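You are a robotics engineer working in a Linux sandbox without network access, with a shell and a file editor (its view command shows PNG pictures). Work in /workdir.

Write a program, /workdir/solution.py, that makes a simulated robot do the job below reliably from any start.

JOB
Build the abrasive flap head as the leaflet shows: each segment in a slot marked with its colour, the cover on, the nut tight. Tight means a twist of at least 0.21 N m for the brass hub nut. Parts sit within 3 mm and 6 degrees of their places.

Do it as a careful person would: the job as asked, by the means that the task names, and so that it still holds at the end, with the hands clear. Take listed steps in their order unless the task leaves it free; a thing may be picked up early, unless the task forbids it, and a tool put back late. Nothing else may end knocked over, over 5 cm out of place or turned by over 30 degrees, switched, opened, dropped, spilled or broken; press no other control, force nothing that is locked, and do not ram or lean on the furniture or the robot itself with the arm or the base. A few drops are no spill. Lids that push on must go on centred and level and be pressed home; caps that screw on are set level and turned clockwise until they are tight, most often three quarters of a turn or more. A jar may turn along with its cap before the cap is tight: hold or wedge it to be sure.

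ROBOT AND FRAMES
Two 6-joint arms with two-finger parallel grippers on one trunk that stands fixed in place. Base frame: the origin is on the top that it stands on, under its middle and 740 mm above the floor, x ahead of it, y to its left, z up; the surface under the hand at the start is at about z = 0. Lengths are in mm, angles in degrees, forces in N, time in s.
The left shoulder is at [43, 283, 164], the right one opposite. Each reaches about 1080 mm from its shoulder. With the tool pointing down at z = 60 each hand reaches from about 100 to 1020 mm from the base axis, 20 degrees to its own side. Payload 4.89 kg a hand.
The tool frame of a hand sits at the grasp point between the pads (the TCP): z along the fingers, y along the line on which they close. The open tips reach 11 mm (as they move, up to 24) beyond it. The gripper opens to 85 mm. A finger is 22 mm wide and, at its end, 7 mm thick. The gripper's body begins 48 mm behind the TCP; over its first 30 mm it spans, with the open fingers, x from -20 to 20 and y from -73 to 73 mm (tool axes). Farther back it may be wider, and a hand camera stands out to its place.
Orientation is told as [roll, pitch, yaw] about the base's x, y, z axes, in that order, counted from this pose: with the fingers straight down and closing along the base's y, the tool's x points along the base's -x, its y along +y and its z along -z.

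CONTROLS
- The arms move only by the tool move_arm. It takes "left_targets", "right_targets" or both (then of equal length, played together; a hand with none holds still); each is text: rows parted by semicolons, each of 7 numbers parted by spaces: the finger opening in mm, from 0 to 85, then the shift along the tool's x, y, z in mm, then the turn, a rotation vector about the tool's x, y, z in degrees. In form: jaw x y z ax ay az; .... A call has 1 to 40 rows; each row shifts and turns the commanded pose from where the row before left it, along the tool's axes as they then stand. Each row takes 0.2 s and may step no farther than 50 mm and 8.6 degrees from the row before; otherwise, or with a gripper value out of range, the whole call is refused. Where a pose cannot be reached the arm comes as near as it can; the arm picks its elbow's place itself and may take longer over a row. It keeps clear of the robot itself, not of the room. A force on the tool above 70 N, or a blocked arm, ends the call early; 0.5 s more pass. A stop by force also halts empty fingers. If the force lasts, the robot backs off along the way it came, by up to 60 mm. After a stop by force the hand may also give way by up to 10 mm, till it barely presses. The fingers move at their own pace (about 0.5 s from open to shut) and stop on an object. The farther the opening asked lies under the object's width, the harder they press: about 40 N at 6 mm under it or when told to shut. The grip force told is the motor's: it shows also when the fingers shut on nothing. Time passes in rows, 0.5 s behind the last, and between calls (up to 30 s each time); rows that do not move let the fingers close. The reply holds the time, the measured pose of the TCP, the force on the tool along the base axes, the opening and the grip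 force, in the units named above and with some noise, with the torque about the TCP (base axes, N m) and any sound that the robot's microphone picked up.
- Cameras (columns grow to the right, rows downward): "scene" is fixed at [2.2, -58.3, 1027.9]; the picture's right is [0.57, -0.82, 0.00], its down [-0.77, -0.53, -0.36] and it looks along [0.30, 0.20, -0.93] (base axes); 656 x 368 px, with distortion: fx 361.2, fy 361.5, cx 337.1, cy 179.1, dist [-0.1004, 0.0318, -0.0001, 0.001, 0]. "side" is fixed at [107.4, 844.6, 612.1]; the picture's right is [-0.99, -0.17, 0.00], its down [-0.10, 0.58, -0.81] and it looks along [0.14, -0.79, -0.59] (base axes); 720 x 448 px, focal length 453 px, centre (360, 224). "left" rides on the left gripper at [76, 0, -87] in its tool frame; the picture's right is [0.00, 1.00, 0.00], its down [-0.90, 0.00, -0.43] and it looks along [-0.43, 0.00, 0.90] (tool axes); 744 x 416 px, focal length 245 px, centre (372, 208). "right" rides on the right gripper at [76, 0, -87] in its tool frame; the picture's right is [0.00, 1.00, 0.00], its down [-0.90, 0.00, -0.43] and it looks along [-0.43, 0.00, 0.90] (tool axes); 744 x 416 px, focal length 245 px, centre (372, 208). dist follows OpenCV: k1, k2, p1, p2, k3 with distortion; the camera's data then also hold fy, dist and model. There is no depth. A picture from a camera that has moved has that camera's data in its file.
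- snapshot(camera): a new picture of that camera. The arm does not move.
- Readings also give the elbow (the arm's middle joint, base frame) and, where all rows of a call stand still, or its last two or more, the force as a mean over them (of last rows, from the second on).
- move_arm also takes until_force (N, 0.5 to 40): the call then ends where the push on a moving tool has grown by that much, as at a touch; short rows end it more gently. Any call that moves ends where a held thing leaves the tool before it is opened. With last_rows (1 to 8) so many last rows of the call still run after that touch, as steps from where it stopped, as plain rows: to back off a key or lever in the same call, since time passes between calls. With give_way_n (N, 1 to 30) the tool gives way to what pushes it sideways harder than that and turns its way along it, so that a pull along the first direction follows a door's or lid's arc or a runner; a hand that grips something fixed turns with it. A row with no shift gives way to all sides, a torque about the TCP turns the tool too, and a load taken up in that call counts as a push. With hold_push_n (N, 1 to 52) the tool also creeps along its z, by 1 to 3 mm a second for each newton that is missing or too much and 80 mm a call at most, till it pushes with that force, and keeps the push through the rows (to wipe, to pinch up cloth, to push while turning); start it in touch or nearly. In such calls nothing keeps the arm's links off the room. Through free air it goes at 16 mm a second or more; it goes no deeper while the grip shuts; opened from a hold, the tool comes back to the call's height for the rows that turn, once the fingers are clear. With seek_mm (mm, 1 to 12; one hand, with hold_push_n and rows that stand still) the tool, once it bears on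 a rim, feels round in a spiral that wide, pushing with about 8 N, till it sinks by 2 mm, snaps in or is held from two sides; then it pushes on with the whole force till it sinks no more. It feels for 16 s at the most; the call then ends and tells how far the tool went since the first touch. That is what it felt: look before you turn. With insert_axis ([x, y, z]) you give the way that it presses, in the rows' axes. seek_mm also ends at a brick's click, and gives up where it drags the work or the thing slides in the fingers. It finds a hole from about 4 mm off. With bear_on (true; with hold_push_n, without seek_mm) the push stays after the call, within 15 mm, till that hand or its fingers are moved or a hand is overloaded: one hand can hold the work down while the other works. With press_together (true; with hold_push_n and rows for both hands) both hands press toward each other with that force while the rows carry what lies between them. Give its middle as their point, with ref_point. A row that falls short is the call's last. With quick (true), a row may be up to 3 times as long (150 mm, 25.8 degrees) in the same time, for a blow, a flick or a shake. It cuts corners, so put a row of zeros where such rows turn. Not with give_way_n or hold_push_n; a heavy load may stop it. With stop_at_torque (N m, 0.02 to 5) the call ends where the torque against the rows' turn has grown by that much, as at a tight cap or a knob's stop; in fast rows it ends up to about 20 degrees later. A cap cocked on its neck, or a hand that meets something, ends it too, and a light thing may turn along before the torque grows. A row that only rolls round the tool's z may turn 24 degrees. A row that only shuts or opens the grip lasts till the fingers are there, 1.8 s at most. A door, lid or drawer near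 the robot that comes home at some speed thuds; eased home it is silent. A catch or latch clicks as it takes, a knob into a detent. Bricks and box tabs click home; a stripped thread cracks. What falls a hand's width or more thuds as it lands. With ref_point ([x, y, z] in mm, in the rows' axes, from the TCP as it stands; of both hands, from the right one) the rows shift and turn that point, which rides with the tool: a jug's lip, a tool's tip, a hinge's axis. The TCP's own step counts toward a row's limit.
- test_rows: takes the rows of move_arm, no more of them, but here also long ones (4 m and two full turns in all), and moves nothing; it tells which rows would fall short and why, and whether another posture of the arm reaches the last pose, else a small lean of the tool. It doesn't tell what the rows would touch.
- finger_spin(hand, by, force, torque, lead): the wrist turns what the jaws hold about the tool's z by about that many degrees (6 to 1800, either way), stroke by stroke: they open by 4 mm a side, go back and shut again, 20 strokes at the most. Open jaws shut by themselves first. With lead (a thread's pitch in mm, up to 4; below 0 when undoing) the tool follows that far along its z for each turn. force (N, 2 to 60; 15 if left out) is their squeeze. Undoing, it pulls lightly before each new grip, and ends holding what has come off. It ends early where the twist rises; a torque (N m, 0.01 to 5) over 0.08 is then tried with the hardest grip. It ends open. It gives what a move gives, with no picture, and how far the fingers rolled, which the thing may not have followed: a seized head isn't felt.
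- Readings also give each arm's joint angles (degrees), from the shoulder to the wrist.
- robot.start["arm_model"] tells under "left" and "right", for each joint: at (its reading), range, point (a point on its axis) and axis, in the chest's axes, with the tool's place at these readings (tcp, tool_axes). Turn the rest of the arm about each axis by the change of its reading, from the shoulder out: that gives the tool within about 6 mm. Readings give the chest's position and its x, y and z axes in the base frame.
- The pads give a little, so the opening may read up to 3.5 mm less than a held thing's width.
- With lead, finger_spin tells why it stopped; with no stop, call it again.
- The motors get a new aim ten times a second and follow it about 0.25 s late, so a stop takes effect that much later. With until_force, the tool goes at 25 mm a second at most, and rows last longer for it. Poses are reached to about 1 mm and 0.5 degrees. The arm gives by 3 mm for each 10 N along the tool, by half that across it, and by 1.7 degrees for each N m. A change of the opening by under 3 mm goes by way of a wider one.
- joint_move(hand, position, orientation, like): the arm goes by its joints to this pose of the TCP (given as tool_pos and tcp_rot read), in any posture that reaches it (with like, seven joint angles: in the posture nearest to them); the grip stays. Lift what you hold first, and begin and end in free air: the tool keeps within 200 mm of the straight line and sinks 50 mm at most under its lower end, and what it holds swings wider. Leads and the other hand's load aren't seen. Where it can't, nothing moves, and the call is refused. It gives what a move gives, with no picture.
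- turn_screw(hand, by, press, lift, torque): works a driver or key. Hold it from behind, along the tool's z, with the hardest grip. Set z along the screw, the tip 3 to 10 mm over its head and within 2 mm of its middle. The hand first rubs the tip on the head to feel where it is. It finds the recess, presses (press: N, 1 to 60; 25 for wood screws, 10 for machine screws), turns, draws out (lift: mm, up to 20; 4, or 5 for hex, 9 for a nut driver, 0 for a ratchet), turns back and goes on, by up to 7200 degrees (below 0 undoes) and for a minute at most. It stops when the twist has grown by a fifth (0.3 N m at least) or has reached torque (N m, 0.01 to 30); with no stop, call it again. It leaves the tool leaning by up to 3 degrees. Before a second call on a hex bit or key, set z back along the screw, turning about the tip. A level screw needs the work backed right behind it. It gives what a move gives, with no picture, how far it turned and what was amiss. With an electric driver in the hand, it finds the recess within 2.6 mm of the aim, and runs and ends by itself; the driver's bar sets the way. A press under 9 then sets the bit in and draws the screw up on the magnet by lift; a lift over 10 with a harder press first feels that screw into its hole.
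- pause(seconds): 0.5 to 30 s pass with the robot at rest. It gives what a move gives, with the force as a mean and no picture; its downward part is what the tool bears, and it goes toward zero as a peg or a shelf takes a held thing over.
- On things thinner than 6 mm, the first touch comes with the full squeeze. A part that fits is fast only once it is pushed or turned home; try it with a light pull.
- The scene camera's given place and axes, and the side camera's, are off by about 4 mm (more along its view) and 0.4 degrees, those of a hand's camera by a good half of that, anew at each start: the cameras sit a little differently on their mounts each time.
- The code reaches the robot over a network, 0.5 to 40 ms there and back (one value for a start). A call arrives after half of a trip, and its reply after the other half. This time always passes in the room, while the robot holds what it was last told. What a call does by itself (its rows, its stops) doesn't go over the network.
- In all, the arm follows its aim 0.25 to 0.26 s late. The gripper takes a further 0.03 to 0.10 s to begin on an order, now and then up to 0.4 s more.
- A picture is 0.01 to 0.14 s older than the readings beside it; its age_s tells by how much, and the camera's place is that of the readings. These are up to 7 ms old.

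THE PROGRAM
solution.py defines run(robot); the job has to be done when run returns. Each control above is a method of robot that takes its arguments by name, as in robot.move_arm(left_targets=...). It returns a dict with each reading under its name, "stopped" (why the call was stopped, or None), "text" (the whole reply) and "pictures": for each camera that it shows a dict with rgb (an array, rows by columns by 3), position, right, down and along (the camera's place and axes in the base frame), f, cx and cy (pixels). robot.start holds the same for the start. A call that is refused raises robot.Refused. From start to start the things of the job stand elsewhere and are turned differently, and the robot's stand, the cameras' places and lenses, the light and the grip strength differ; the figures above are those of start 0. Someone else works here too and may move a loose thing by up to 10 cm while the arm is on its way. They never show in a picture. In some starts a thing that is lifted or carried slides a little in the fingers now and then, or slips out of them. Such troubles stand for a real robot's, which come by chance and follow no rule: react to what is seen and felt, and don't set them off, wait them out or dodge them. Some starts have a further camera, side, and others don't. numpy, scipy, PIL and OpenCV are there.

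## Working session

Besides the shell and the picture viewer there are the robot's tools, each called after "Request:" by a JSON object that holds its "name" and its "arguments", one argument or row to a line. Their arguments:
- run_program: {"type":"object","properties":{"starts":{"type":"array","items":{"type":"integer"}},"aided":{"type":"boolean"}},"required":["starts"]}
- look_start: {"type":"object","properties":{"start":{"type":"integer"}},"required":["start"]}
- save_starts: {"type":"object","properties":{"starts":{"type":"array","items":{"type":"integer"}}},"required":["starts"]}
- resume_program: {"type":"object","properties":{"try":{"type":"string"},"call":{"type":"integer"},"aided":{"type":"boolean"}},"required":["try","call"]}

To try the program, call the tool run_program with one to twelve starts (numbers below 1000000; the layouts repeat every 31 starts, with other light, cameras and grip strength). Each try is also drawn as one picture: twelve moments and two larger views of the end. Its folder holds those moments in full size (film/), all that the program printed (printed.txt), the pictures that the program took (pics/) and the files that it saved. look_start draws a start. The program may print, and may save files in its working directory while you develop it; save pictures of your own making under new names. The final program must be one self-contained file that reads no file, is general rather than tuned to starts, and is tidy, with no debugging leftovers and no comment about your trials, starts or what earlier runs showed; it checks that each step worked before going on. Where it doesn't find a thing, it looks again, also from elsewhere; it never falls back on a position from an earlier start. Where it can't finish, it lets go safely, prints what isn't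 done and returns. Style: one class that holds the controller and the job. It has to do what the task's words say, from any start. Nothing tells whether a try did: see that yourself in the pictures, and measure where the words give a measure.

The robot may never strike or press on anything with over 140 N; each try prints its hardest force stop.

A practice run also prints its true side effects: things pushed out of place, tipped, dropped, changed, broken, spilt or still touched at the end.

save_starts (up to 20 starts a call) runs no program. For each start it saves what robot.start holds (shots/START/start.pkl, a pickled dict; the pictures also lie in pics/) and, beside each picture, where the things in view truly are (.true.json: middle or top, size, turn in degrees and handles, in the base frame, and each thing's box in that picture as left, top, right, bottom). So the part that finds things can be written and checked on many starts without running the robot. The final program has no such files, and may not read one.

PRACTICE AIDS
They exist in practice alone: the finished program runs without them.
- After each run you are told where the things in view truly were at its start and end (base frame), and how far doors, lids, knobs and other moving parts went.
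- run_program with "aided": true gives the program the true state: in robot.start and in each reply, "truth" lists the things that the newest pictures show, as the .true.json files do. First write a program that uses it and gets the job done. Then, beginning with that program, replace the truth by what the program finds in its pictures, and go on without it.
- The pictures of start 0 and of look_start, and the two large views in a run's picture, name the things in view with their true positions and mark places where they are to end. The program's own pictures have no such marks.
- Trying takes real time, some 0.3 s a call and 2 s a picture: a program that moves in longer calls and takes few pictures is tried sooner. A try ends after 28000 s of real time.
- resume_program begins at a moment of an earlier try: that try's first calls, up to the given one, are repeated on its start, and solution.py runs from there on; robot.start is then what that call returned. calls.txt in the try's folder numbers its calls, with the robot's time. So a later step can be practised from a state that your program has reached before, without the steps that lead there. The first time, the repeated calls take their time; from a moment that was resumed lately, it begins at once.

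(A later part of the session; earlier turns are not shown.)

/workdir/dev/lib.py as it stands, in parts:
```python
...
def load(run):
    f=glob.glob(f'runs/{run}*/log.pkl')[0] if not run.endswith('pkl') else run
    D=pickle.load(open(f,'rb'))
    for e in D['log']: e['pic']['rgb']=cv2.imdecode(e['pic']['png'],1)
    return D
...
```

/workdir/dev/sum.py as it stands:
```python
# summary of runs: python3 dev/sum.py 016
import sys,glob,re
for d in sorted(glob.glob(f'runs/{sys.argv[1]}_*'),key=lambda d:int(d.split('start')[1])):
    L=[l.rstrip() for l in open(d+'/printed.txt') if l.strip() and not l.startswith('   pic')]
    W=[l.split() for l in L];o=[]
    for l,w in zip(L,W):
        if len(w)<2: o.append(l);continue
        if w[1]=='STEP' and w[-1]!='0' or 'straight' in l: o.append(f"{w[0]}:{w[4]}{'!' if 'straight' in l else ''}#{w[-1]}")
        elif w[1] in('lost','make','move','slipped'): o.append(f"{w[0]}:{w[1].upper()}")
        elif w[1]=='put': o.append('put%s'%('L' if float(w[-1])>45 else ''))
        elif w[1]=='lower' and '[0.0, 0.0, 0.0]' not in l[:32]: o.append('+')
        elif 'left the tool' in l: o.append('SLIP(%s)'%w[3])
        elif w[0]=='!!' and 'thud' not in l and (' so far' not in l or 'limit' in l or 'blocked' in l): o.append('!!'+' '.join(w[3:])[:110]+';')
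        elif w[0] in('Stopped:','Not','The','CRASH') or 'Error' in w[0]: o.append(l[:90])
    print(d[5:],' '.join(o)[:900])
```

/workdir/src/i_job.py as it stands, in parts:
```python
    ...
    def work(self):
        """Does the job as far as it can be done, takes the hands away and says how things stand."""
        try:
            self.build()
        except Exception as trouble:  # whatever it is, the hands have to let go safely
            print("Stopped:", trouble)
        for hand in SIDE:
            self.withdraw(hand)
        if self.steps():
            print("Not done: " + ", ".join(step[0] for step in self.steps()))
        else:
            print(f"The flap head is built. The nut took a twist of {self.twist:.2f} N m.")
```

View /workdir/runs/041_start129/film.png

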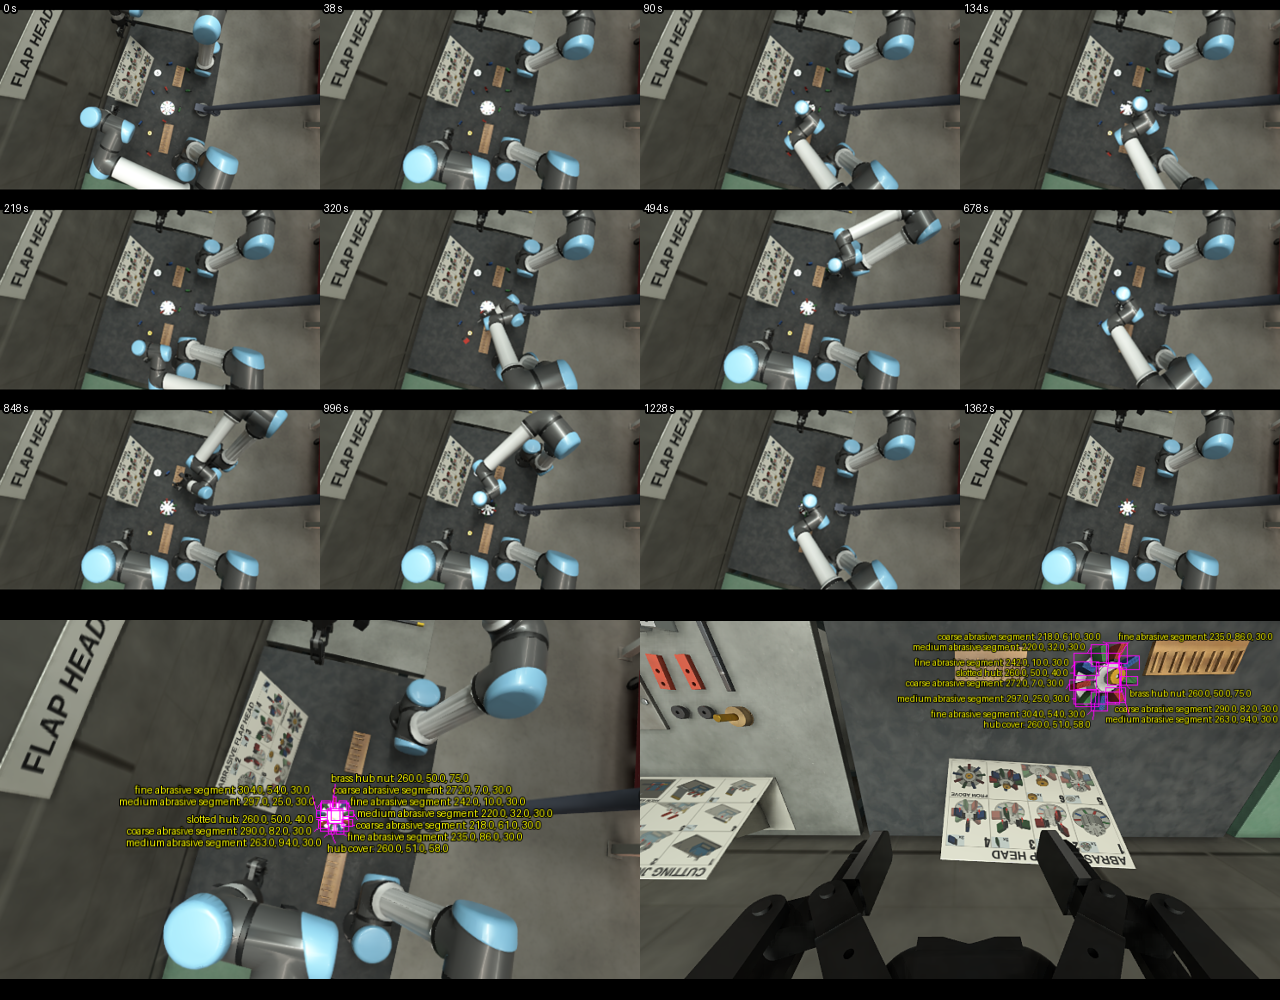

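Request:
{"name": "run_program", "arguments": {
  "starts": [133,134,137,138,140,143,149,166,183,157,176,173]
}}

```text
start 133: the program ran to its end; ended at 828 s after 522 calls; force stops 0; side effects: none; picture: runs/042_start133/film.png
truly, at the start (base frame, mm): slotted hub middle [355.0, -199.0, 40.0], turned -171.0 degrees; coarse abrasive segment middle [301.0, 48.0, 20.0], turned -178.0 degrees; medium abrasive segment middle [328.0, -1.0, 20.0], turned -91.0 degrees; fine abrasive segment middle [275.0, 339.0, 20.0], turned -117.0 degrees; coarse abrasive segment middle [210.0, -189.0, 20.0], turned 98.0 degrees; medium abrasive segment middle [325.0, 168.0, 20.0], turned 174.0 degrees; fine abrasive segment middle [225.0, -42.0, 20.0], turned 38.0 degrees; coarse abrasive segment middle [394.0, 134.0, 20.0], turned 168.0 degrees; medium abrasive segment middle [361.0, -363.0, 20.0], turned 169.0 degrees; fine abrasive segment middle [168.0, -250.0, 20.0], turned -135.0 degrees; hub cover middle [140.0, -62.0, 8.0], turned -11.0 degrees; brass hub nut middle [124.0, 99.0, 9.0], turned -85.0 degrees; flap head leaflet middle [560.0, -3.0, 133.0], turned -82.0 degrees; ribbed block middle [230.0, -320.0, 10.0], turned -90.0 degrees
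truly, at the end (base frame, mm): slotted hub middle [354.0, -201.0, 40.0], turned 170.0 degrees; coarse abrasive segment middle [312.0, -216.0, 30.0], turned -160.0 degrees; medium abrasive segment middle [331.0, -239.0, 30.0], turned -121.0 degrees; fine abrasive segment middle [312.0, -186.0, 30.0], turned 160.0 degrees; coarse abrasive segment middle [361.0, -158.0, 30.0], turned 80.0 degrees; medium abrasive segment middle [399.0, -202.0, 30.0], turned -2.0 degrees; fine abrasive segment middle [362.0, -244.0, 30.0], turned -80.0 degrees; coarse abrasive segment middle [388.0, -230.0, 30.0], turned -40.0 degrees; medium abrasive segment middle [333.0, -163.0, 30.0], turned 120.0 degrees; fine abrasive segment middle [388.0, -173.0, 30.0], turned 39.0 degrees; hub cover middle [354.0, -202.0, 58.0], turned -86.0 degrees; brass hub nut middle [354.0, -201.0, 75.0], turned -133.0 degrees

start 134: the program ran to its end; ended at 854 s after 527 calls; force stops 0; side effects: none; picture: runs/042_start134/film.png
truly, at the start (base frame, mm): slotted hub middle [240.0, -42.0, 40.0], turned 90.0 degrees; coarse abrasive segment middle [354.0, 26.0, 20.0], turned -141.0 degrees; medium abrasive segment middle [147.0, -130.0, 20.0], turned -159.0 degrees; fine abrasive segment middle [154.0, 252.0, 20.0], turned 115.0 degrees; coarse abrasive segment middle [132.0, -75.0, 20.0], turned 53.0 degrees; medium abrasive segment middle [156.0, 127.0, 20.0], turned 76.0 degrees; fine abrasive segment middle [320.0, -218.0, 20.0], turned 132.0 degrees; coarse abrasive segment middle [322.0, 198.0, 20.0], turned -12.0 degrees; medium abrasive segment middle [318.0, -353.0, 20.0], turned 94.0 degrees; fine abrasive segment middle [260.0, -184.0, 20.0], turned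 -14.0 degrees; hub cover middle [390.0, -387.0, 8.0], turned 3.0 degrees; brass hub nut middle [404.0, -225.0, 9.0], turned 134.0 degrees; flap head leaflet middle [587.0, -199.0, 133.0], turned -89.0 degrees; ribbed block middle [254.0, 142.0, 10.0], turned -96.0 degrees; ribbed block middle [230.0, -320.0, 10.0], turned -90.0 degrees
truly, at the end (base frame, mm): slotted hub middle [227.0, -55.0, 40.0], turned 86.0 degrees; coarse abrasive segment middle [271.0, -57.0, 30.0], turned -4.0 degrees; medium abrasive segment middle [231.0, -98.0, 30.0], turned -84.0 degrees; fine abrasive segment middle [238.0, -11.0, 30.0], turned 76.0 degrees; coarse abrasive segment middle [203.0, -91.0, 30.0], turned -124.0 degrees; medium abrasive segment middle [263.0, -29.0, 30.0], turned 36.0 degrees; fine abrasive segment middle [258.0, -85.0, 30.0], turned -43.0 degrees; coarse abrasive segment middle [207.0, -16.0, 30.0], turned 117.0 degrees; medium abrasive segment middle [187.0, -37.0, 30.0], turned 156.0 degrees; fine abrasive segment middle [185.0, -67.0, 30.0], turned -164.0 degrees; hub cover middle [228.0, -55.0, 58.0], turned -16.0 degrees; brass hub nut middle [227.0, -55.0, 75.0], turned -57.0 degrees

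start 137: the program ran to its end; ended at 756 s after 476 calls; force stops 0; side effects: none; picture: runs/042_start137/film.png
truly, at the start (base frame, mm): slotted hub middle [360.0, -140.0, 40.0], turned 107.0 degrees; coarse abrasive segment middle [356.0, -17.0, 20.0], turned -56.0 degrees; medium abrasive segment middle [213.0, -188.0, 20.0], turned -38.0 degrees; fine abrasive segment middle [304.0, 225.0, 20.0], turned 168.0 degrees; coarse abrasive segment middle [289.0, -33.0, 20.0], turned 83.0 degrees; medium abrasive segment middle [163.0, 276.0, 20.0], turned -103.0 degrees; fine abrasive segment middle [261.0, -429.0, 20.0], turned -4.0 degrees; coarse abrasive segment middle [334.0, 99.0, 20.0], turned -143.0 degrees; medium abrasive segment middle [237.0, -90.0, 20.0], turned 13.0 degrees; fine abrasive segment middle [213.0, -357.0, 28.0], turned -3.0 degrees; hub cover middle [357.0, -290.0, 8.0], turned 9.0 degrees; brass hub nut middle [139.0, -58.0, 9.0], turned -150.0 degrees; flap head leaflet middle [584.0, -197.0, 133.0], turned -94.0 degrees; ribbed block middle [230.0, 160.0, 10.0], turned -90.0 degrees; ribbed block middle [164.0, -335.0, 10.0], turned -88.0 degrees
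truly, at the end (base frame, mm): slotted hub middle [358.0, -138.0, 40.0], turned 103.0 degrees; coarse abrasive segment middle [345.0, -180.0, 30.0], turned -107.0 degrees; medium abrasive segment middle [384.0, -103.0, 30.0], turned 53.0 degrees; fine abrasive segment middle [321.0, -161.0, 30.0], turned -147.0 degrees; coarse abrasive segment middle [328.0, -106.0, 30.0], turned 133.0 degrees; medium abrasive segment middle [376.0, -178.0, 30.0], turned -67.0 degrees; fine abrasive segment middle [355.0, -95.0, 30.0], turned 94.0 degrees; coarse abrasive segment middle [402.0, -128.0, 30.0], turned 13.0 degrees; medium abrasive segment middle [315.0, -133.0, 30.0], turned 173.0 degrees; fine abrasive segment middle [397.0, -158.0, 30.0], turned -27.0 degrees; hub cover middle [358.0, -138.0, 58.0], turned 53.0 degrees; brass hub nut middle [358.0, -138.0, 75.0], turned -159.0 degrees

start 138: the program ran to its end; ended at 785 s after 499 calls; force stops 0; side effects: none; picture: runs/042_start138/film.png
truly, at the start (base frame, mm): slotted hub middle [319.0, -28.0, 40.0], turned 42.0 degrees; coarse abrasive segment middle [305.0, 284.0, 20.0], turned 162.0 degrees; medium abrasive segment middle [144.0, 250.0, 20.0], turned -40.0 degrees; fine abrasive segment middle [391.0, 130.0, 20.0], turned 32.0 degrees; coarse abrasive segment middle [176.0, -9.0, 20.0], turned -117.0 degrees; medium abrasive segment middle [168.0, 178.0, 20.0], turned -94.0 degrees; fine abrasive segment middle [160.0, -306.0, 20.0], turned 60.0 degrees; coarse abrasive segment middle [188.0, 88.0, 20.0], turned 105.0 degrees; medium abrasive segment middle [159.0, -153.0, 20.0], turned -19.0 degrees; fine abrasive segment middle [170.0, -244.0, 25.0], turned 13.0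 degrees; hub cover middle [354.0, -335.0, 8.0], turned 152.0 degrees; brass hub nut middle [322.0, 111.0, 9.0], turned -93.0 degrees; flap head leaflet middle [559.0, 106.0, 133.0], turned -93.0 degrees
truly, at the end (base frame, mm): slotted hub middle [318.0, -29.0, 40.0], turned 39.0 degrees; coarse abrasive segment middle [346.0, -63.0, 30.0], turned -51.0 degrees; medium abrasive segment middle [361.0, -38.0, 30.0], turned -11.0 degrees; fine abrasive segment middle [281.0, -7.0, 30.0], turned 149.0 degrees; coarse abrasive segment middle [334.0, 11.0, 30.0], turned 68.0 degrees; medium abrasive segment middle [304.0, 13.0, 30.0], turned 109.0 degrees; fine abrasive segment middle [357.0, -7.0, 30.0], turned 29.0 degrees; coarse abrasive segment middle [275.0, -36.0, 30.0], turned -171.0 degrees; medium abrasive segment middle [289.0, -62.0, 30.0], turned -131.0 degrees; fine abrasive segment middle [317.0, -74.0, 30.0], turned -91.0 degrees; hub cover middle [318.0, -29.0, 58.0], turned 26.0 degrees; brass hub nut middle [318.0, -29.0, 75.0], turned 31.0 degrees

start 140: the program ran to its end; ended at 748 s after 483 calls; force stops 0; side effects: none; picture: runs/042_start140/film.png
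truly, at the start (base frame, mm): slotted hub middle [330.0, 67.0, 40.0], turned -172.0 degrees; coarse abrasive segment middle [183.0, 350.0, 20.0], turned 30.0 degrees; medium abrasive segment middle [366.0, -74.0, 20.0], turned -34.0 degrees; fine abrasive segment middle [119.0, 130.0, 20.0], turned 80.0 degrees; coarse abrasive segment middle [108.0, -158.0, 20.0], turned 167.0 degrees; medium abrasive segment middle [319.0, 210.0, 20.0], turned 56.0 degrees; fine abrasive segment middle [230.0, -19.0, 20.0], turned 92.0 degrees; coarse abrasive segment middle [126.0, 4.0, 20.0], turned 17.0 degrees; medium abrasive segment middle [254.0, -195.0, 20.0], turned -164.0 degrees; fine abrasive segment middle [306.0, -156.0, 20.0], turned -11.0 degrees; hub cover middle [301.0, -300.0, 8.0], turned 94.0 degrees; brass hub nut middle [249.0, -101.0, 9.0], turned -124.0 degrees; flap head leaflet middle [548.0, -32.0, 133.0], turned -84.0 degrees
truly, at the end (base frame, mm): slotted hub middle [329.0, 67.0, 40.0], turned -174.0 degrees; coarse abrasive segment middle [293.0, 41.0, 30.0], turned -144.0 degrees; medium abrasive segment middle [319.0, 25.0, 30.0], turned -104.0 degrees; fine abrasive segment middle [355.0, 103.0, 30.0], turned 56.0 degrees; coarse abrasive segment middle [325.0, 111.0, 30.0], turned 96.0 degrees; medium abrasive segment middle [371.0, 78.0, 30.0], turned 15.0 degrees; fine abrasive segment middle [348.0, 28.0, 30.0], turned -64.0 degrees; coarse abrasive segment middle [369.0, 49.0, 30.0], turned -24.0 degrees; medium abrasive segment middle [298.0, 97.0, 30.0], turned 136.0 degrees; fine abrasive segment middle [286.0, 71.0, 30.0], turned 176.0 degrees; hub cover middle [330.0, 67.0, 58.0], turned -7.0 degrees; brass hub nut middle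 [329.0, 67.0, 75.0], turned 175.0 degrees

start 143: the program ran to its end; ended at 937 s after 576 calls; force stops 0; side effects: none; picture: runs/042_start143/film.png
truly, at the start (base frame, mm): slotted hub middle [240.0, -74.0, 40.0], turned 90.0 degrees; coarse abrasive segment middle [339.0, 276.0, 20.0], turned -15.0 degrees; medium abrasive segment middle [160.0, 340.0, 20.0], turned 75.0 degrees; fine abrasive segment middle [135.0, 76.0, 20.0], turned -45.0 degrees; coarse abrasive segment middle [396.0, -92.0, 20.0], turned -65.0 degrees; medium abrasive segment middle [324.0, 334.0, 20.0], turned -55.0 degrees; fine abrasive segment middle [397.0, 21.0, 20.0], turned 79.0 degrees; coarse abrasive segment middle [376.0, 164.0, 20.0], turned 171.0 degrees; medium abrasive segment middle [190.0, -163.0, 20.0], turned 27.0 degrees; fine abrasive segment middle [282.0, -227.0, 20.0], turned 73.0 degrees; hub cover middle [352.0, -215.0, 8.0], turned 58.0 degrees; brass hub nut middle [343.0, 4.0, 9.0], turned 130.0 degrees; flap head leaflet middle [573.0, -83.0, 133.0], turned -90.0 degrees; ribbed block middle [230.0, -270.0, 10.0], turned -90.0 degrees
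truly, at the end (base frame, mm): slotted hub middle [240.0, -75.0, 40.0], turned 56.0 degrees; coarse abrasive segment middle [244.0, -31.0, 30.0], turned 85.0 degrees; medium abrasive segment middle [285.0, -69.0, 30.0], turned 7.0 degrees; fine abrasive segment middle [271.0, -44.0, 30.0], turned 45.0 degrees; coarse abrasive segment middle [277.0, -99.0, 30.0], turned -33.0 degrees; medium abrasive segment middle [214.0, -39.0, 30.0], turned 126.0 degrees; fine abrasive segment middle [253.0, -117.0, 30.0], turned -73.0 degrees; coarse abrasive segment middle [201.0, -94.0, 30.0], turned -154.0 degrees; medium abrasive segment middle [222.0, -116.0, 30.0], turned -114.0 degrees; fine abrasive segment middle [198.0, -64.0, 30.0], turned 165.0 degrees; hub cover middle [239.0, -75.0, 58.0], turned 9.0 degrees; brass hub nut middle [240.0, -75.0, 75.0], turned 46.0 degrees

start 149: the program ran to its end; ended at 768 s after 475 calls; force stops 0; side effects: none; picture: runs/042_start149/film.png
truly, at the start (base frame, mm): slotted hub middle [234.0, -36.0, 40.0], turned 65.0 degrees; coarse abrasive segment middle [103.0, 85.0, 20.0], turned 112.0 degrees; medium abrasive segment middle [276.0, -183.0, 20.0], turned 42.0 degrees; fine abrasive segment middle [296.0, 260.0, 20.0], turned 176.0 degrees; coarse abrasive segment middle [368.0, -46.0, 20.0], turned 152.0 degrees; medium abrasive segment middle [332.0, 126.0, 20.0], turned 65.0 degrees; fine abrasive segment middle [330.0, -374.0, 20.0], turned -41.0 degrees; coarse abrasive segment middle [95.0, -88.0, 20.0], turned -130.0 degrees; medium abrasive segment middle [181.0, -203.0, 20.0], turned -40.0 degrees; fine abrasive segment middle [364.0, -163.0, 20.0], turned 80.0 degrees;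 hub cover middle [315.0, -261.0, 8.0], turned -153.0 degrees; brass hub nut middle [372.0, 59.0, 9.0], turned -158.0 degrees; flap head leaflet middle [537.0, -202.0, 133.0], turned -91.0 degrees
truly, at the end (base frame, mm): slotted hub middle [233.0, -35.0, 40.0], turned 59.0 degrees; coarse abrasive segment middle [234.0, 9.0, 30.0], turned 89.0 degrees; medium abrasive segment middle [206.0, -1.0, 30.0], turned 129.0 degrees; fine abrasive segment middle [190.0, -26.0, 30.0], turned 169.0 degrees; coarse abrasive segment middle [271.0, -57.0, 30.0], turned -31.0 degrees; medium abrasive segment middle [217.0, -76.0, 30.0], turned -111.0 degrees; fine abrasive segment middle [263.0, -1.0, 30.0], turned 47.0 degrees; coarse abrasive segment middle [193.0, -56.0, 30.0], turned -151.0 degrees; medium abrasive segment middle [277.0, -28.0, 30.0], turned 8.0 degrees; fine abrasive segment middle [247.0, -76.0, 30.0], turned -71.0 degrees; hub cover middle [232.0, -35.0, 58.0], turned -94.0 degrees; brass hub nut middle [233.0, -35.0, 75.0], turned -93.0 degrees

start 166: the program ran to its end; ended at 849 s after 530 calls; force stops 0; side effects: none; picture: runs/042_start166/film.png
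truly, at the start (base frame, mm): slotted hub middle [306.0, 213.0, 40.0], turned 82.0 degrees; coarse abrasive segment middle [117.0, 68.0, 32.0], turned 146.0 degrees; medium abrasive segment middle [210.0, -12.0, 20.0], turned -103.0 degrees; fine abrasive segment middle [240.0, 376.0, 20.0], turned -115.0 degrees; coarse abrasive segment middle [279.0, -186.0, 20.0], turned -75.0 degrees; medium abrasive segment middle [105.0, -105.0, 20.0], turned -77.0 degrees; fine abrasive segment middle [241.0, -400.0, 20.0], turned -137.0 degrees; coarse abrasive segment middle [283.0, 32.0, 20.0], turned 167.0 degrees; medium abrasive segment middle [317.0, -70.0, 20.0], turned 117.0 degrees; fine abrasive segment middle [87.0, -219.0, 20.0], turned 15.0 degrees; hub cover middle [330.0, -284.0, 8.0], turned 30.0 degrees; brass hub nut middle [19.0, 215.0, 9.0], turned -115.0 degrees; flap head leaflet middle [520.0, 20.0, 133.0], turned -100.0 degrees
truly, at the end (base frame, mm): slotted hub middle [308.0, 214.0, 40.0], turned 73.0 degrees; coarse abrasive segment middle [350.0, 200.0, 30.0], turned -19.0 degrees; medium abrasive segment middle [348.0, 230.0, 30.0], turned 22.0 degrees; fine abrasive segment middle [264.0, 213.0, 30.0], turned -178.0 degrees; coarse abrasive segment middle [299.0, 258.0, 30.0], turned 103.0 degrees; medium abrasive segment middle [274.0, 241.0, 30.0], turned 142.0 degrees; fine abrasive segment middle [329.0, 252.0, 30.0], turned 62.0 degrees; coarse abrasive segment middle [276.0, 185.0, 30.0], turned -138.0 degrees; medium abrasive segment middle [303.0, 171.0, 30.0], turned -98.0 degrees; fine abrasive segment middle [331.0, 177.0, 30.0], turned -58.0 degrees; hub cover middle [308.0, 214.0, 58.0], turned -93.0 degrees; brass hub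 nut middle [308.0, 214.0, 75.0], turned 175.0 degrees

start 183: the program ran to its end; ended at 1009 s after 608 calls; force stops 0; side effects: none; picture: runs/042_start183/film.png
truly, at the start (base frame, mm): slotted hub middle [369.0, -72.0, 40.0], turned -165.0 degrees; coarse abrasive segment middle [387.0, 226.0, 20.0], turned 124.0 degrees; medium abrasive segment middle [168.0, 68.0, 20.0], turned -120.0 degrees; fine abrasive segment middle [304.0, 344.0, 6.0], turned 124.0 degrees; coarse abrasive segment middle [254.0, -61.0, 20.0], turned -96.0 degrees; medium abrasive segment middle [301.0, 51.0, 20.0], turned 132.0 degrees; fine abrasive segment middle [228.0, -158.0, 20.0], turned -21.0 degrees; coarse abrasive segment middle [262.0, 99.0, 10.0], turned 69.0 degrees; medium abrasive segment middle [298.0, -321.0, 20.0], turned 136.0 degrees; fine abrasive segment middle [143.0, -109.0, 20.0], turned -93.0 degrees; hub cover middle [317.0, -213.0, 8.0], turned -164.0 degrees; brass hub nut middle [409.0, 117.0, 9.0], turned -95.0 degrees; flap head leaflet middle [593.0, -118.0, 133.0], turned -95.0 degrees
truly, at the end (base frame, mm): slotted hub middle [410.0, -6.0, 40.0], turned -164.0 degrees; coarse abrasive segment middle [398.0, 36.0, 30.0], turned 106.0 degrees; medium abrasive segment middle [450.0, 13.0, 30.0], turned 26.0 degrees; fine abrasive segment middle [428.0, 33.0, 30.0], turned 66.0 degrees; coarse abrasive segment middle [380.0, -37.0, 30.0], turned -134.0 degrees; medium abrasive segment middle [407.0, -50.0, 30.0], turned -94.0 degrees; fine abrasive segment middle [367.0, -11.0, 30.0], turned -174.0 degrees; coarse abrasive segment middle [453.0, -17.0, 30.0], turned -14.0 degrees; medium abrasive segment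 middle [374.0, 18.0, 30.0], turned 146.0 degrees; fine abrasive segment middle [436.0, -41.0, 30.0], turned -54.0 degrees; hub cover middle [410.0, -6.0, 58.0], turned -103.0 degrees; brass hub nut middle [410.0, -6.0, 75.0], turned -132.0 degrees

start 157: the program ran to its end; ended at 1309 s after 759 calls; force stops 0; side effects: none; picture: runs/042_start157/film.png
truly, at the start (base frame, mm): slotted hub middle [366.0, -321.0, 40.0], turned 53.0 degrees; coarse abrasive segment middle [61.0, 87.0, 6.0], turned 52.0 degrees; medium abrasive segment middle [326.0, 269.0, 20.0], turned -24.0 degrees; fine abrasive segment middle [249.0, 333.0, 20.0], turned -49.0 degrees; coarse abrasive segment middle [140.0, -259.0, 20.0], turned 44.0 degrees; medium abrasive segment middle [212.0, -181.0, 20.0], turned -174.0 degrees; fine abrasive segment middle [357.0, 31.0, 20.0], turned -179.0 degrees; coarse abrasive segment middle [372.0, 126.0, 20.0], turned 110.0 degrees; medium abrasive segment middle [146.0, -89.0, 20.0], turned -174.0 degrees; fine abrasive segment middle [214.0, -462.0, 6.0], turned 130.0 degrees; hub cover middle [410.0, -133.0, 8.0], turned -28.0 degrees; brass hub nut middle [316.0, 201.0, 9.0], turned 82.0 degrees; flap head leaflet middle [576.0, -156.0, 133.0], turned -93.0 degrees; ribbed block middle [228.0, -342.0, 10.0], turned -96.0 degrees; ribbed block middle [158.0, 162.0, 10.0], turned -106.0 degrees
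truly, at the end (base frame, mm): slotted hub middle [361.0, -315.0, 40.0], turned 0.0 degrees; coarse abrasive segment middle [322.0, -294.0, 30.0], turned 153.0 degrees; medium abrasive segment middle [388.0, -349.0, 30.0], turned -52.0 degrees; fine abrasive segment middle [404.0, -323.0, 30.0], turned -12.0 degrees; coarse abrasive segment middle [398.0, -293.0, 30.0], turned 31.0 degrees; medium abrasive segment middle [316.0, -323.0, 30.0], turned -168.0 degrees; fine abrasive segment middle [332.0, -349.0, 30.0], turned -130.0 degrees; coarse abrasive segment middle [360.0, -359.0, 30.0], turned -92.0 degrees; medium abrasive segment middle [374.0, -274.0, 30.0], turned 73.0 degrees; fine abrasive segment middle [344.0, -274.0, 30.0], turned 112.0 degrees; hub cover middle [361.0, -315.0, 58.0], turned -27.0 degrees; brass hub nut middle [361.0, -315.0, 75.0], turned -75.0 degrees

start 176: the program ran to its end; ended at 1003 s after 640 calls; force stops 0; side effects: none; picture: runs/042_start176/film.png
truly, at the start (base frame, mm): slotted hub middle [167.0, 76.0, 40.0], turned -57.0 degrees; coarse abrasive segment middle [350.0, 364.0, 20.0], turned -16.0 degrees; medium abrasive segment middle [309.0, -39.0, 20.0], turned -80.0 degrees; fine abrasive segment middle [290.0, 523.0, 20.0], turned -88.0 degrees; coarse abrasive segment middle [264.0, 207.0, 20.0], turned -144.0 degrees; medium abrasive segment middle [384.0, 196.0, 20.0], turned 145.0 degrees; fine abrasive segment middle [331.0, 135.0, 20.0], turned 106.0 degrees; coarse abrasive segment middle [158.0, 529.0, 6.0], turned 47.0 degrees; medium abrasive segment middle [88.0, -216.0, 20.0], turned -65.0 degrees; fine abrasive segment middle [349.0, -196.0, 20.0], turned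 -130.0 degrees; hub cover middle [291.0, -114.0, 8.0], turned 2.0 degrees; brass hub nut middle [373.0, 418.0, 9.0], turned -172.0 degrees; flap head leaflet middle [606.0, 136.0, 133.0], turned -91.0 degrees; ribbed block middle [165.0, -141.0, 10.0], turned -110.0 degrees; ribbed block middle [206.0, 393.0, 10.0], turned -90.0 degrees
truly, at the end (base frame, mm): slotted hub middle [129.0, 96.0, 40.0], turned -76.0 degrees; coarse abrasive segment middle [160.0, 65.0, 30.0], turned -45.0 degrees; medium abrasive segment middle [172.0, 92.0, 30.0], turned -6.0 degrees; fine abrasive segment middle [88.0, 115.0, 30.0], turned 157.0 degrees; coarse abrasive segment middle [87.0, 85.0, 30.0], turned -164.0 degrees; medium abrasive segment middle [103.0, 60.0, 30.0], turned -126.0 degrees; fine abrasive segment middle [165.0, 121.0, 30.0], turned 33.0 degrees; coarse abrasive segment middle [141.0, 138.0, 30.0], turned 73.0 degrees; medium abrasive segment middle [110.0, 136.0, 30.0], turned 116.0 degrees; fine abrasive segment middle [133.0, 53.0, 30.0], turned -85.0 degrees; hub cover middle [129.0, 97.0, 58.0], turned -103.0 degrees; brass hub nut middle [129.0, 96.0, 75.0], turned -114.0 degrees

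start 173: the program ran to its end; ended at 1326 s after 875 calls; force stops 0; side effects: flap pack3 is still touched; picture: runs/042_start173/film.png
truly, at the start (base frame, mm): slotted hub middle [100.0, 118.0, 40.0], turned 106.0 degrees; coarse abrasive segment middle [406.0, 323.0, 20.0], turned 51.0 degrees; medium abrasive segment middle [176.0, 316.0, 20.0], turned -76.0 degrees; fine abrasive segment middle [406.0, 254.0, 20.0], turned -15.0 degrees; coarse abrasive segment middle [312.0, -122.0, 20.0], turned -5.0 degrees; medium abrasive segment middle [332.0, 348.0, 20.0], turned 150.0 degrees; fine abrasive segment middle [169.0, -8.0, 20.0], turned 58.0 degrees; coarse abrasive segment middle [321.0, 437.0, 20.0], turned 173.0 degrees; medium abrasive segment middle [156.0, -182.0, 20.0], turned -64.0 degrees; fine abrasive segment middle [355.0, 56.0, 20.0], turned 123.0 degrees; hub cover middle [322.0, -221.0, 8.0], turned -107.0 degrees; brass hub nut middle [98.0, 225.0, 9.0], turned -15.0 degrees; flap head leaflet middle [560.0, 93.0, 133.0], turned -87.0 degrees; ribbed block middle [230.0, -120.0, 10.0], turned -90.0 degrees; ribbed block middle [230.0, 360.0, 10.0], turned -90.0 degrees
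truly, at the end (base frame, mm): slotted hub middle [58.0, 94.0, 40.0], turned 107.0 degrees; coarse abrasive segment middle [99.0, 108.0, 30.0], turned 21.0 degrees; medium abrasive segment middle [14.0, 95.0, 30.0], turned -179.0 degrees; fine abrasive segment middle [406.0, 254.0, 20.0], turned -15.0 degrees; coarse abrasive segment middle [50.0, 51.0, 30.0], turned -96.0 degrees; medium abrasive segment middle [81.0, 131.0, 30.0], turned 58.0 degrees; fine abrasive segment middle [98.0, 77.0, 30.0], turned -24.0 degrees; coarse abrasive segment middle [26.0, 124.0, 30.0], turned 138.0 degrees; medium abrasive segment middle [78.0, 55.0, 30.0], turned -62.0 degrees; fine abrasive segment middle [22.0, 70.0, 30.0], turned -151.0 degrees; hub cover middle [322.0, -221.0, 8.0], turned -107.0 degrees; brass hub nut middle [98.0, 225.0, 9.0], turned -15.0 degrees
```

```bash
cd /workdir; grep -E "Not done|Stopped|!!|cannot be seen" runs/042_*/printed.txt | grep -v "held thing left" | cut -c1-190; python3 dev/sum.py 042 | sed 's/The flap head is built. The nut took a twist of//' | cut -c1-300
```

```text
runs/042_start173/printed.txt:Not done: put a blue segment in, put the cover on, put the nut on, run the nut down, tighten the nut
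042_start133 put 400:blue#1 SLIP(511.1) 529:cover#1  0.35 N m.
042_start134 436:MAKE 451:MOVE 458:blue#1 put 496:blue#2 596:nut#1  0.37 N m.
042_start137  0.34 N m.
042_start138 + + put 335:green#1 427:blue#1  0.34 N m.
042_start140 + + + +  0.36 N m.
042_start143 put 320:green#1 put SLIP(387.1) 404:blue#1 447:blue#1 putL 536:blue#1 put 608:blue#2 + + +  0.36 N m.
042_start149  0.34 N m.
042_start157 putL 191:red#1 put 256:red#2 SLIP(281.2) 299:red#3 putL 342:red#4 put 410:red#5 + + putL SLIP(669.5) 688:blue#1 + putL 777:blue#1 put 822:blue#2 put 941:blue#1 1035:nut#1  0.36 N m.
042_start166 + + put 594:nut#1  0.35 N m.
042_start173 54:MAKE 76:MOVE 84:red#1 180:MAKE 195:MOVE 203:red#1 put SLIP(321.3) 345:green#1 put 462:green#1 543:MAKE 557:MOVE 565:blue#1 610:MAKE 625:MOVE SLIP(627.4) 634:green!#1 651:green!#2 670:red!#3 692:red!#4 726:blue#5 737:MAKE 754:MOVE SLIP(756.1) 762:green!#6 790:blue#7 790:MAKE 806:MOVE 
042_start176 137:MAKE 152:MOVE 159:red#1 putL 199:red#2 put 280:red#3 419:MAKE 435:MOVE 442:green#1 put 485:green#2 +  0.36 N m.
042_start183 136:red#1 + putL 246:red#1 put 308:red#2 put 657:blue#1  0.33 N m.
```

```bash
cd /workdir; grep -E "move hub|STEP|Looking|make room|!!" runs/042_start173/printed.txt | awk '{ if ($2=="STEP") printf "%s:%s%s%s ", $1,$3,$5,$NF; else print "\n"$0 }' | grep -v '^$' | cut -c1-200 | head -40; python3 - <<'EOF'
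import pickle, numpy as np
L = pickle.load(open('runs/042_start173/log.pkl','rb'))['log']
last=None
for i,e in enumerate(L):
    h=e['state']['hub']
    if h is None: continue
    v=np.array([h[0,3],h[1,3],np.degrees(np.arctan2(h[1,0],h[0,0]))])
    if last is None or np.abs(v-last).max()>4: print(i, round(e['reading']['t']), v.round(), sorted(e['state']['seated']), end=' | '); last=v
EOF
```

```text
2:findhub0 54:putred0 
54 make room red ['nut']
76 move hub 20 0 0 left 0
84:putred1 139:putred0 180:putred0 
180 make room red ['nut']
195 move hub 20 225 0 left 0
203:putred1 244:putgreen0 291:putgreen0 
   !! call 204 321.3 stopped in row 22 (right hand): the held thing left the tool; the commanded pose is now the measured one {}
Looking again: a part has slipped out of the fingers
345:putgreen1 390:putgreen0 462:putgreen1 500:putblue0 543:putblue0 
543 make room blue ['nut']
557 move hub 20 0 0 left 0
565:putblue1 610:putblue0 
610 make room blue ['nut']
625 move hub 45 225 0 left 0
   !! call 389 627.4 stopped in row 8 (left hand): the held thing left the tool; the commanded pose is now the measured one {}
634:setgreen1 651:setgreen2 670:setred3 692:setred4 726:putblue5 
737 make room blue ['nut']
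754 move hub 20 270 0 left 0
   !! call 486 756.1 stopped in row 5 (left hand): the held thing left the tool; the commanded pose is now the measured one {}
762:setgreen6 790:putblue7 
790 make room blue ['nut']
806 move hub 20 225 0 left 90
   !! call 521 808.2 stopped in row 5 (left hand): the held thing left the tool; the commanded pose is now the measured one {}
822:setblue8 873:setgreen9 895:putblue10 
895 make room blue ['nut']
909 move hub 20 225 0 left 0
918:putblue11 
933 make room blue ['nut']
950 move hub 20 225 0 left 0
   !! call 617 952.2 stopped in row 5 (left hand): the held thing left the tool; the commanded pose is now the measured one {}
959:setgreen12 980:setred13 1003:setgreen14 1057:setblue15 1061:putblue16 
1061 make room blue ['nut']
1076 move hub 20 225 0 left 0
   !! call 709 1078.2 stopped in row 5 (left hand): the held thing left the tool; the commanded pose is now the measured one {}
1084:setred17 1126:setgreen18 1145:putblue19 
1145 make room blue ['nut']
1162 move hub 20 225 0 left 90
   !! call 769 1164.2 stopped in row 5 (left hand): the held thing left the tool; the commanded pose is now the measured one {}
1171:setgreen20 1220:putblue21 
4 22 [103. 117.  15.] [] | 5 26 [ 43. 138.  15.] [] | 6 28 [ 46. 132.  15.] [] | 8 34 [ 37. 129.  15.] [] | 9 44 [ 40. 134.  16.] [] | 15 82 [ 60. 134.  16.] [] | 31 201 [ 45. 120.  16.] [3, 6] | 79 563 [ 66. 119.  15.] [0, 1, 3, 4, 6, 7, 8] | 89 633 [33. 87. 16.] [0, 1, 3, 4, 5, 6, 7, 8] | 91 637 [ 52. 104.  18.] [0, 1, 3, 4, 5, 6, 7, 8] | 113 760 [52. 84. 18.] [0, 1, 3, 4, 5, 6, 7, 8] | 115 765 [70. 94.  4.] [0, 1, 3, 4, 5, 6, 7, 8] | 121 820 [56. 81.  4.] [0, 1, 3, 4, 5, 6, 7, 8] | 123 829 [ 60. 101.  15.] [0, 1, 3, 4, 5, 6, 7, 8] | 139 916 [46. 87. 15.] [0, 1, 3, 4, 5, 6, 7, 8] | 141 922 [63. 99. 12.]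 [0, 1, 3, 4, 5, 6, 7, 8] | 149 957 [49. 85. 12.] [0, 1, 3, 4, 5, 6, 7, 8] | 151 962 [68. 96.  9.] [0, 1, 3, 4, 5, 6, 7, 8] | 175 1083 [54. 82.  9.] [0, 1, 3, 4, 5, 6, 7, 8] | 177 1089 [72. 93.  5.] [0, 1, 3, 4, 5, 6, 7, 8] | 191 1169 [58. 79.  6.] [0, 1, 3, 4, 5, 6, 7, 8] | 193 1175 [60. 99. 18.] [0, 1, 3, 4, 5, 6, 7, 8] | 205 1242 [46. 86. 18.] [0, 1, 3, 4, 5, 6, 7, 8] | 207 1247 [55. 99. 24.] [0, 1, 3, 4, 5, 6, 7, 8] | 217 1297 [55. 79. 24.] [0, 1, 3, 4, 5, 6, 7, 8] | 219 1301 [58. 94. 18.] [0, 1, 3, 4, 5, 6, 7, 8] | 
```

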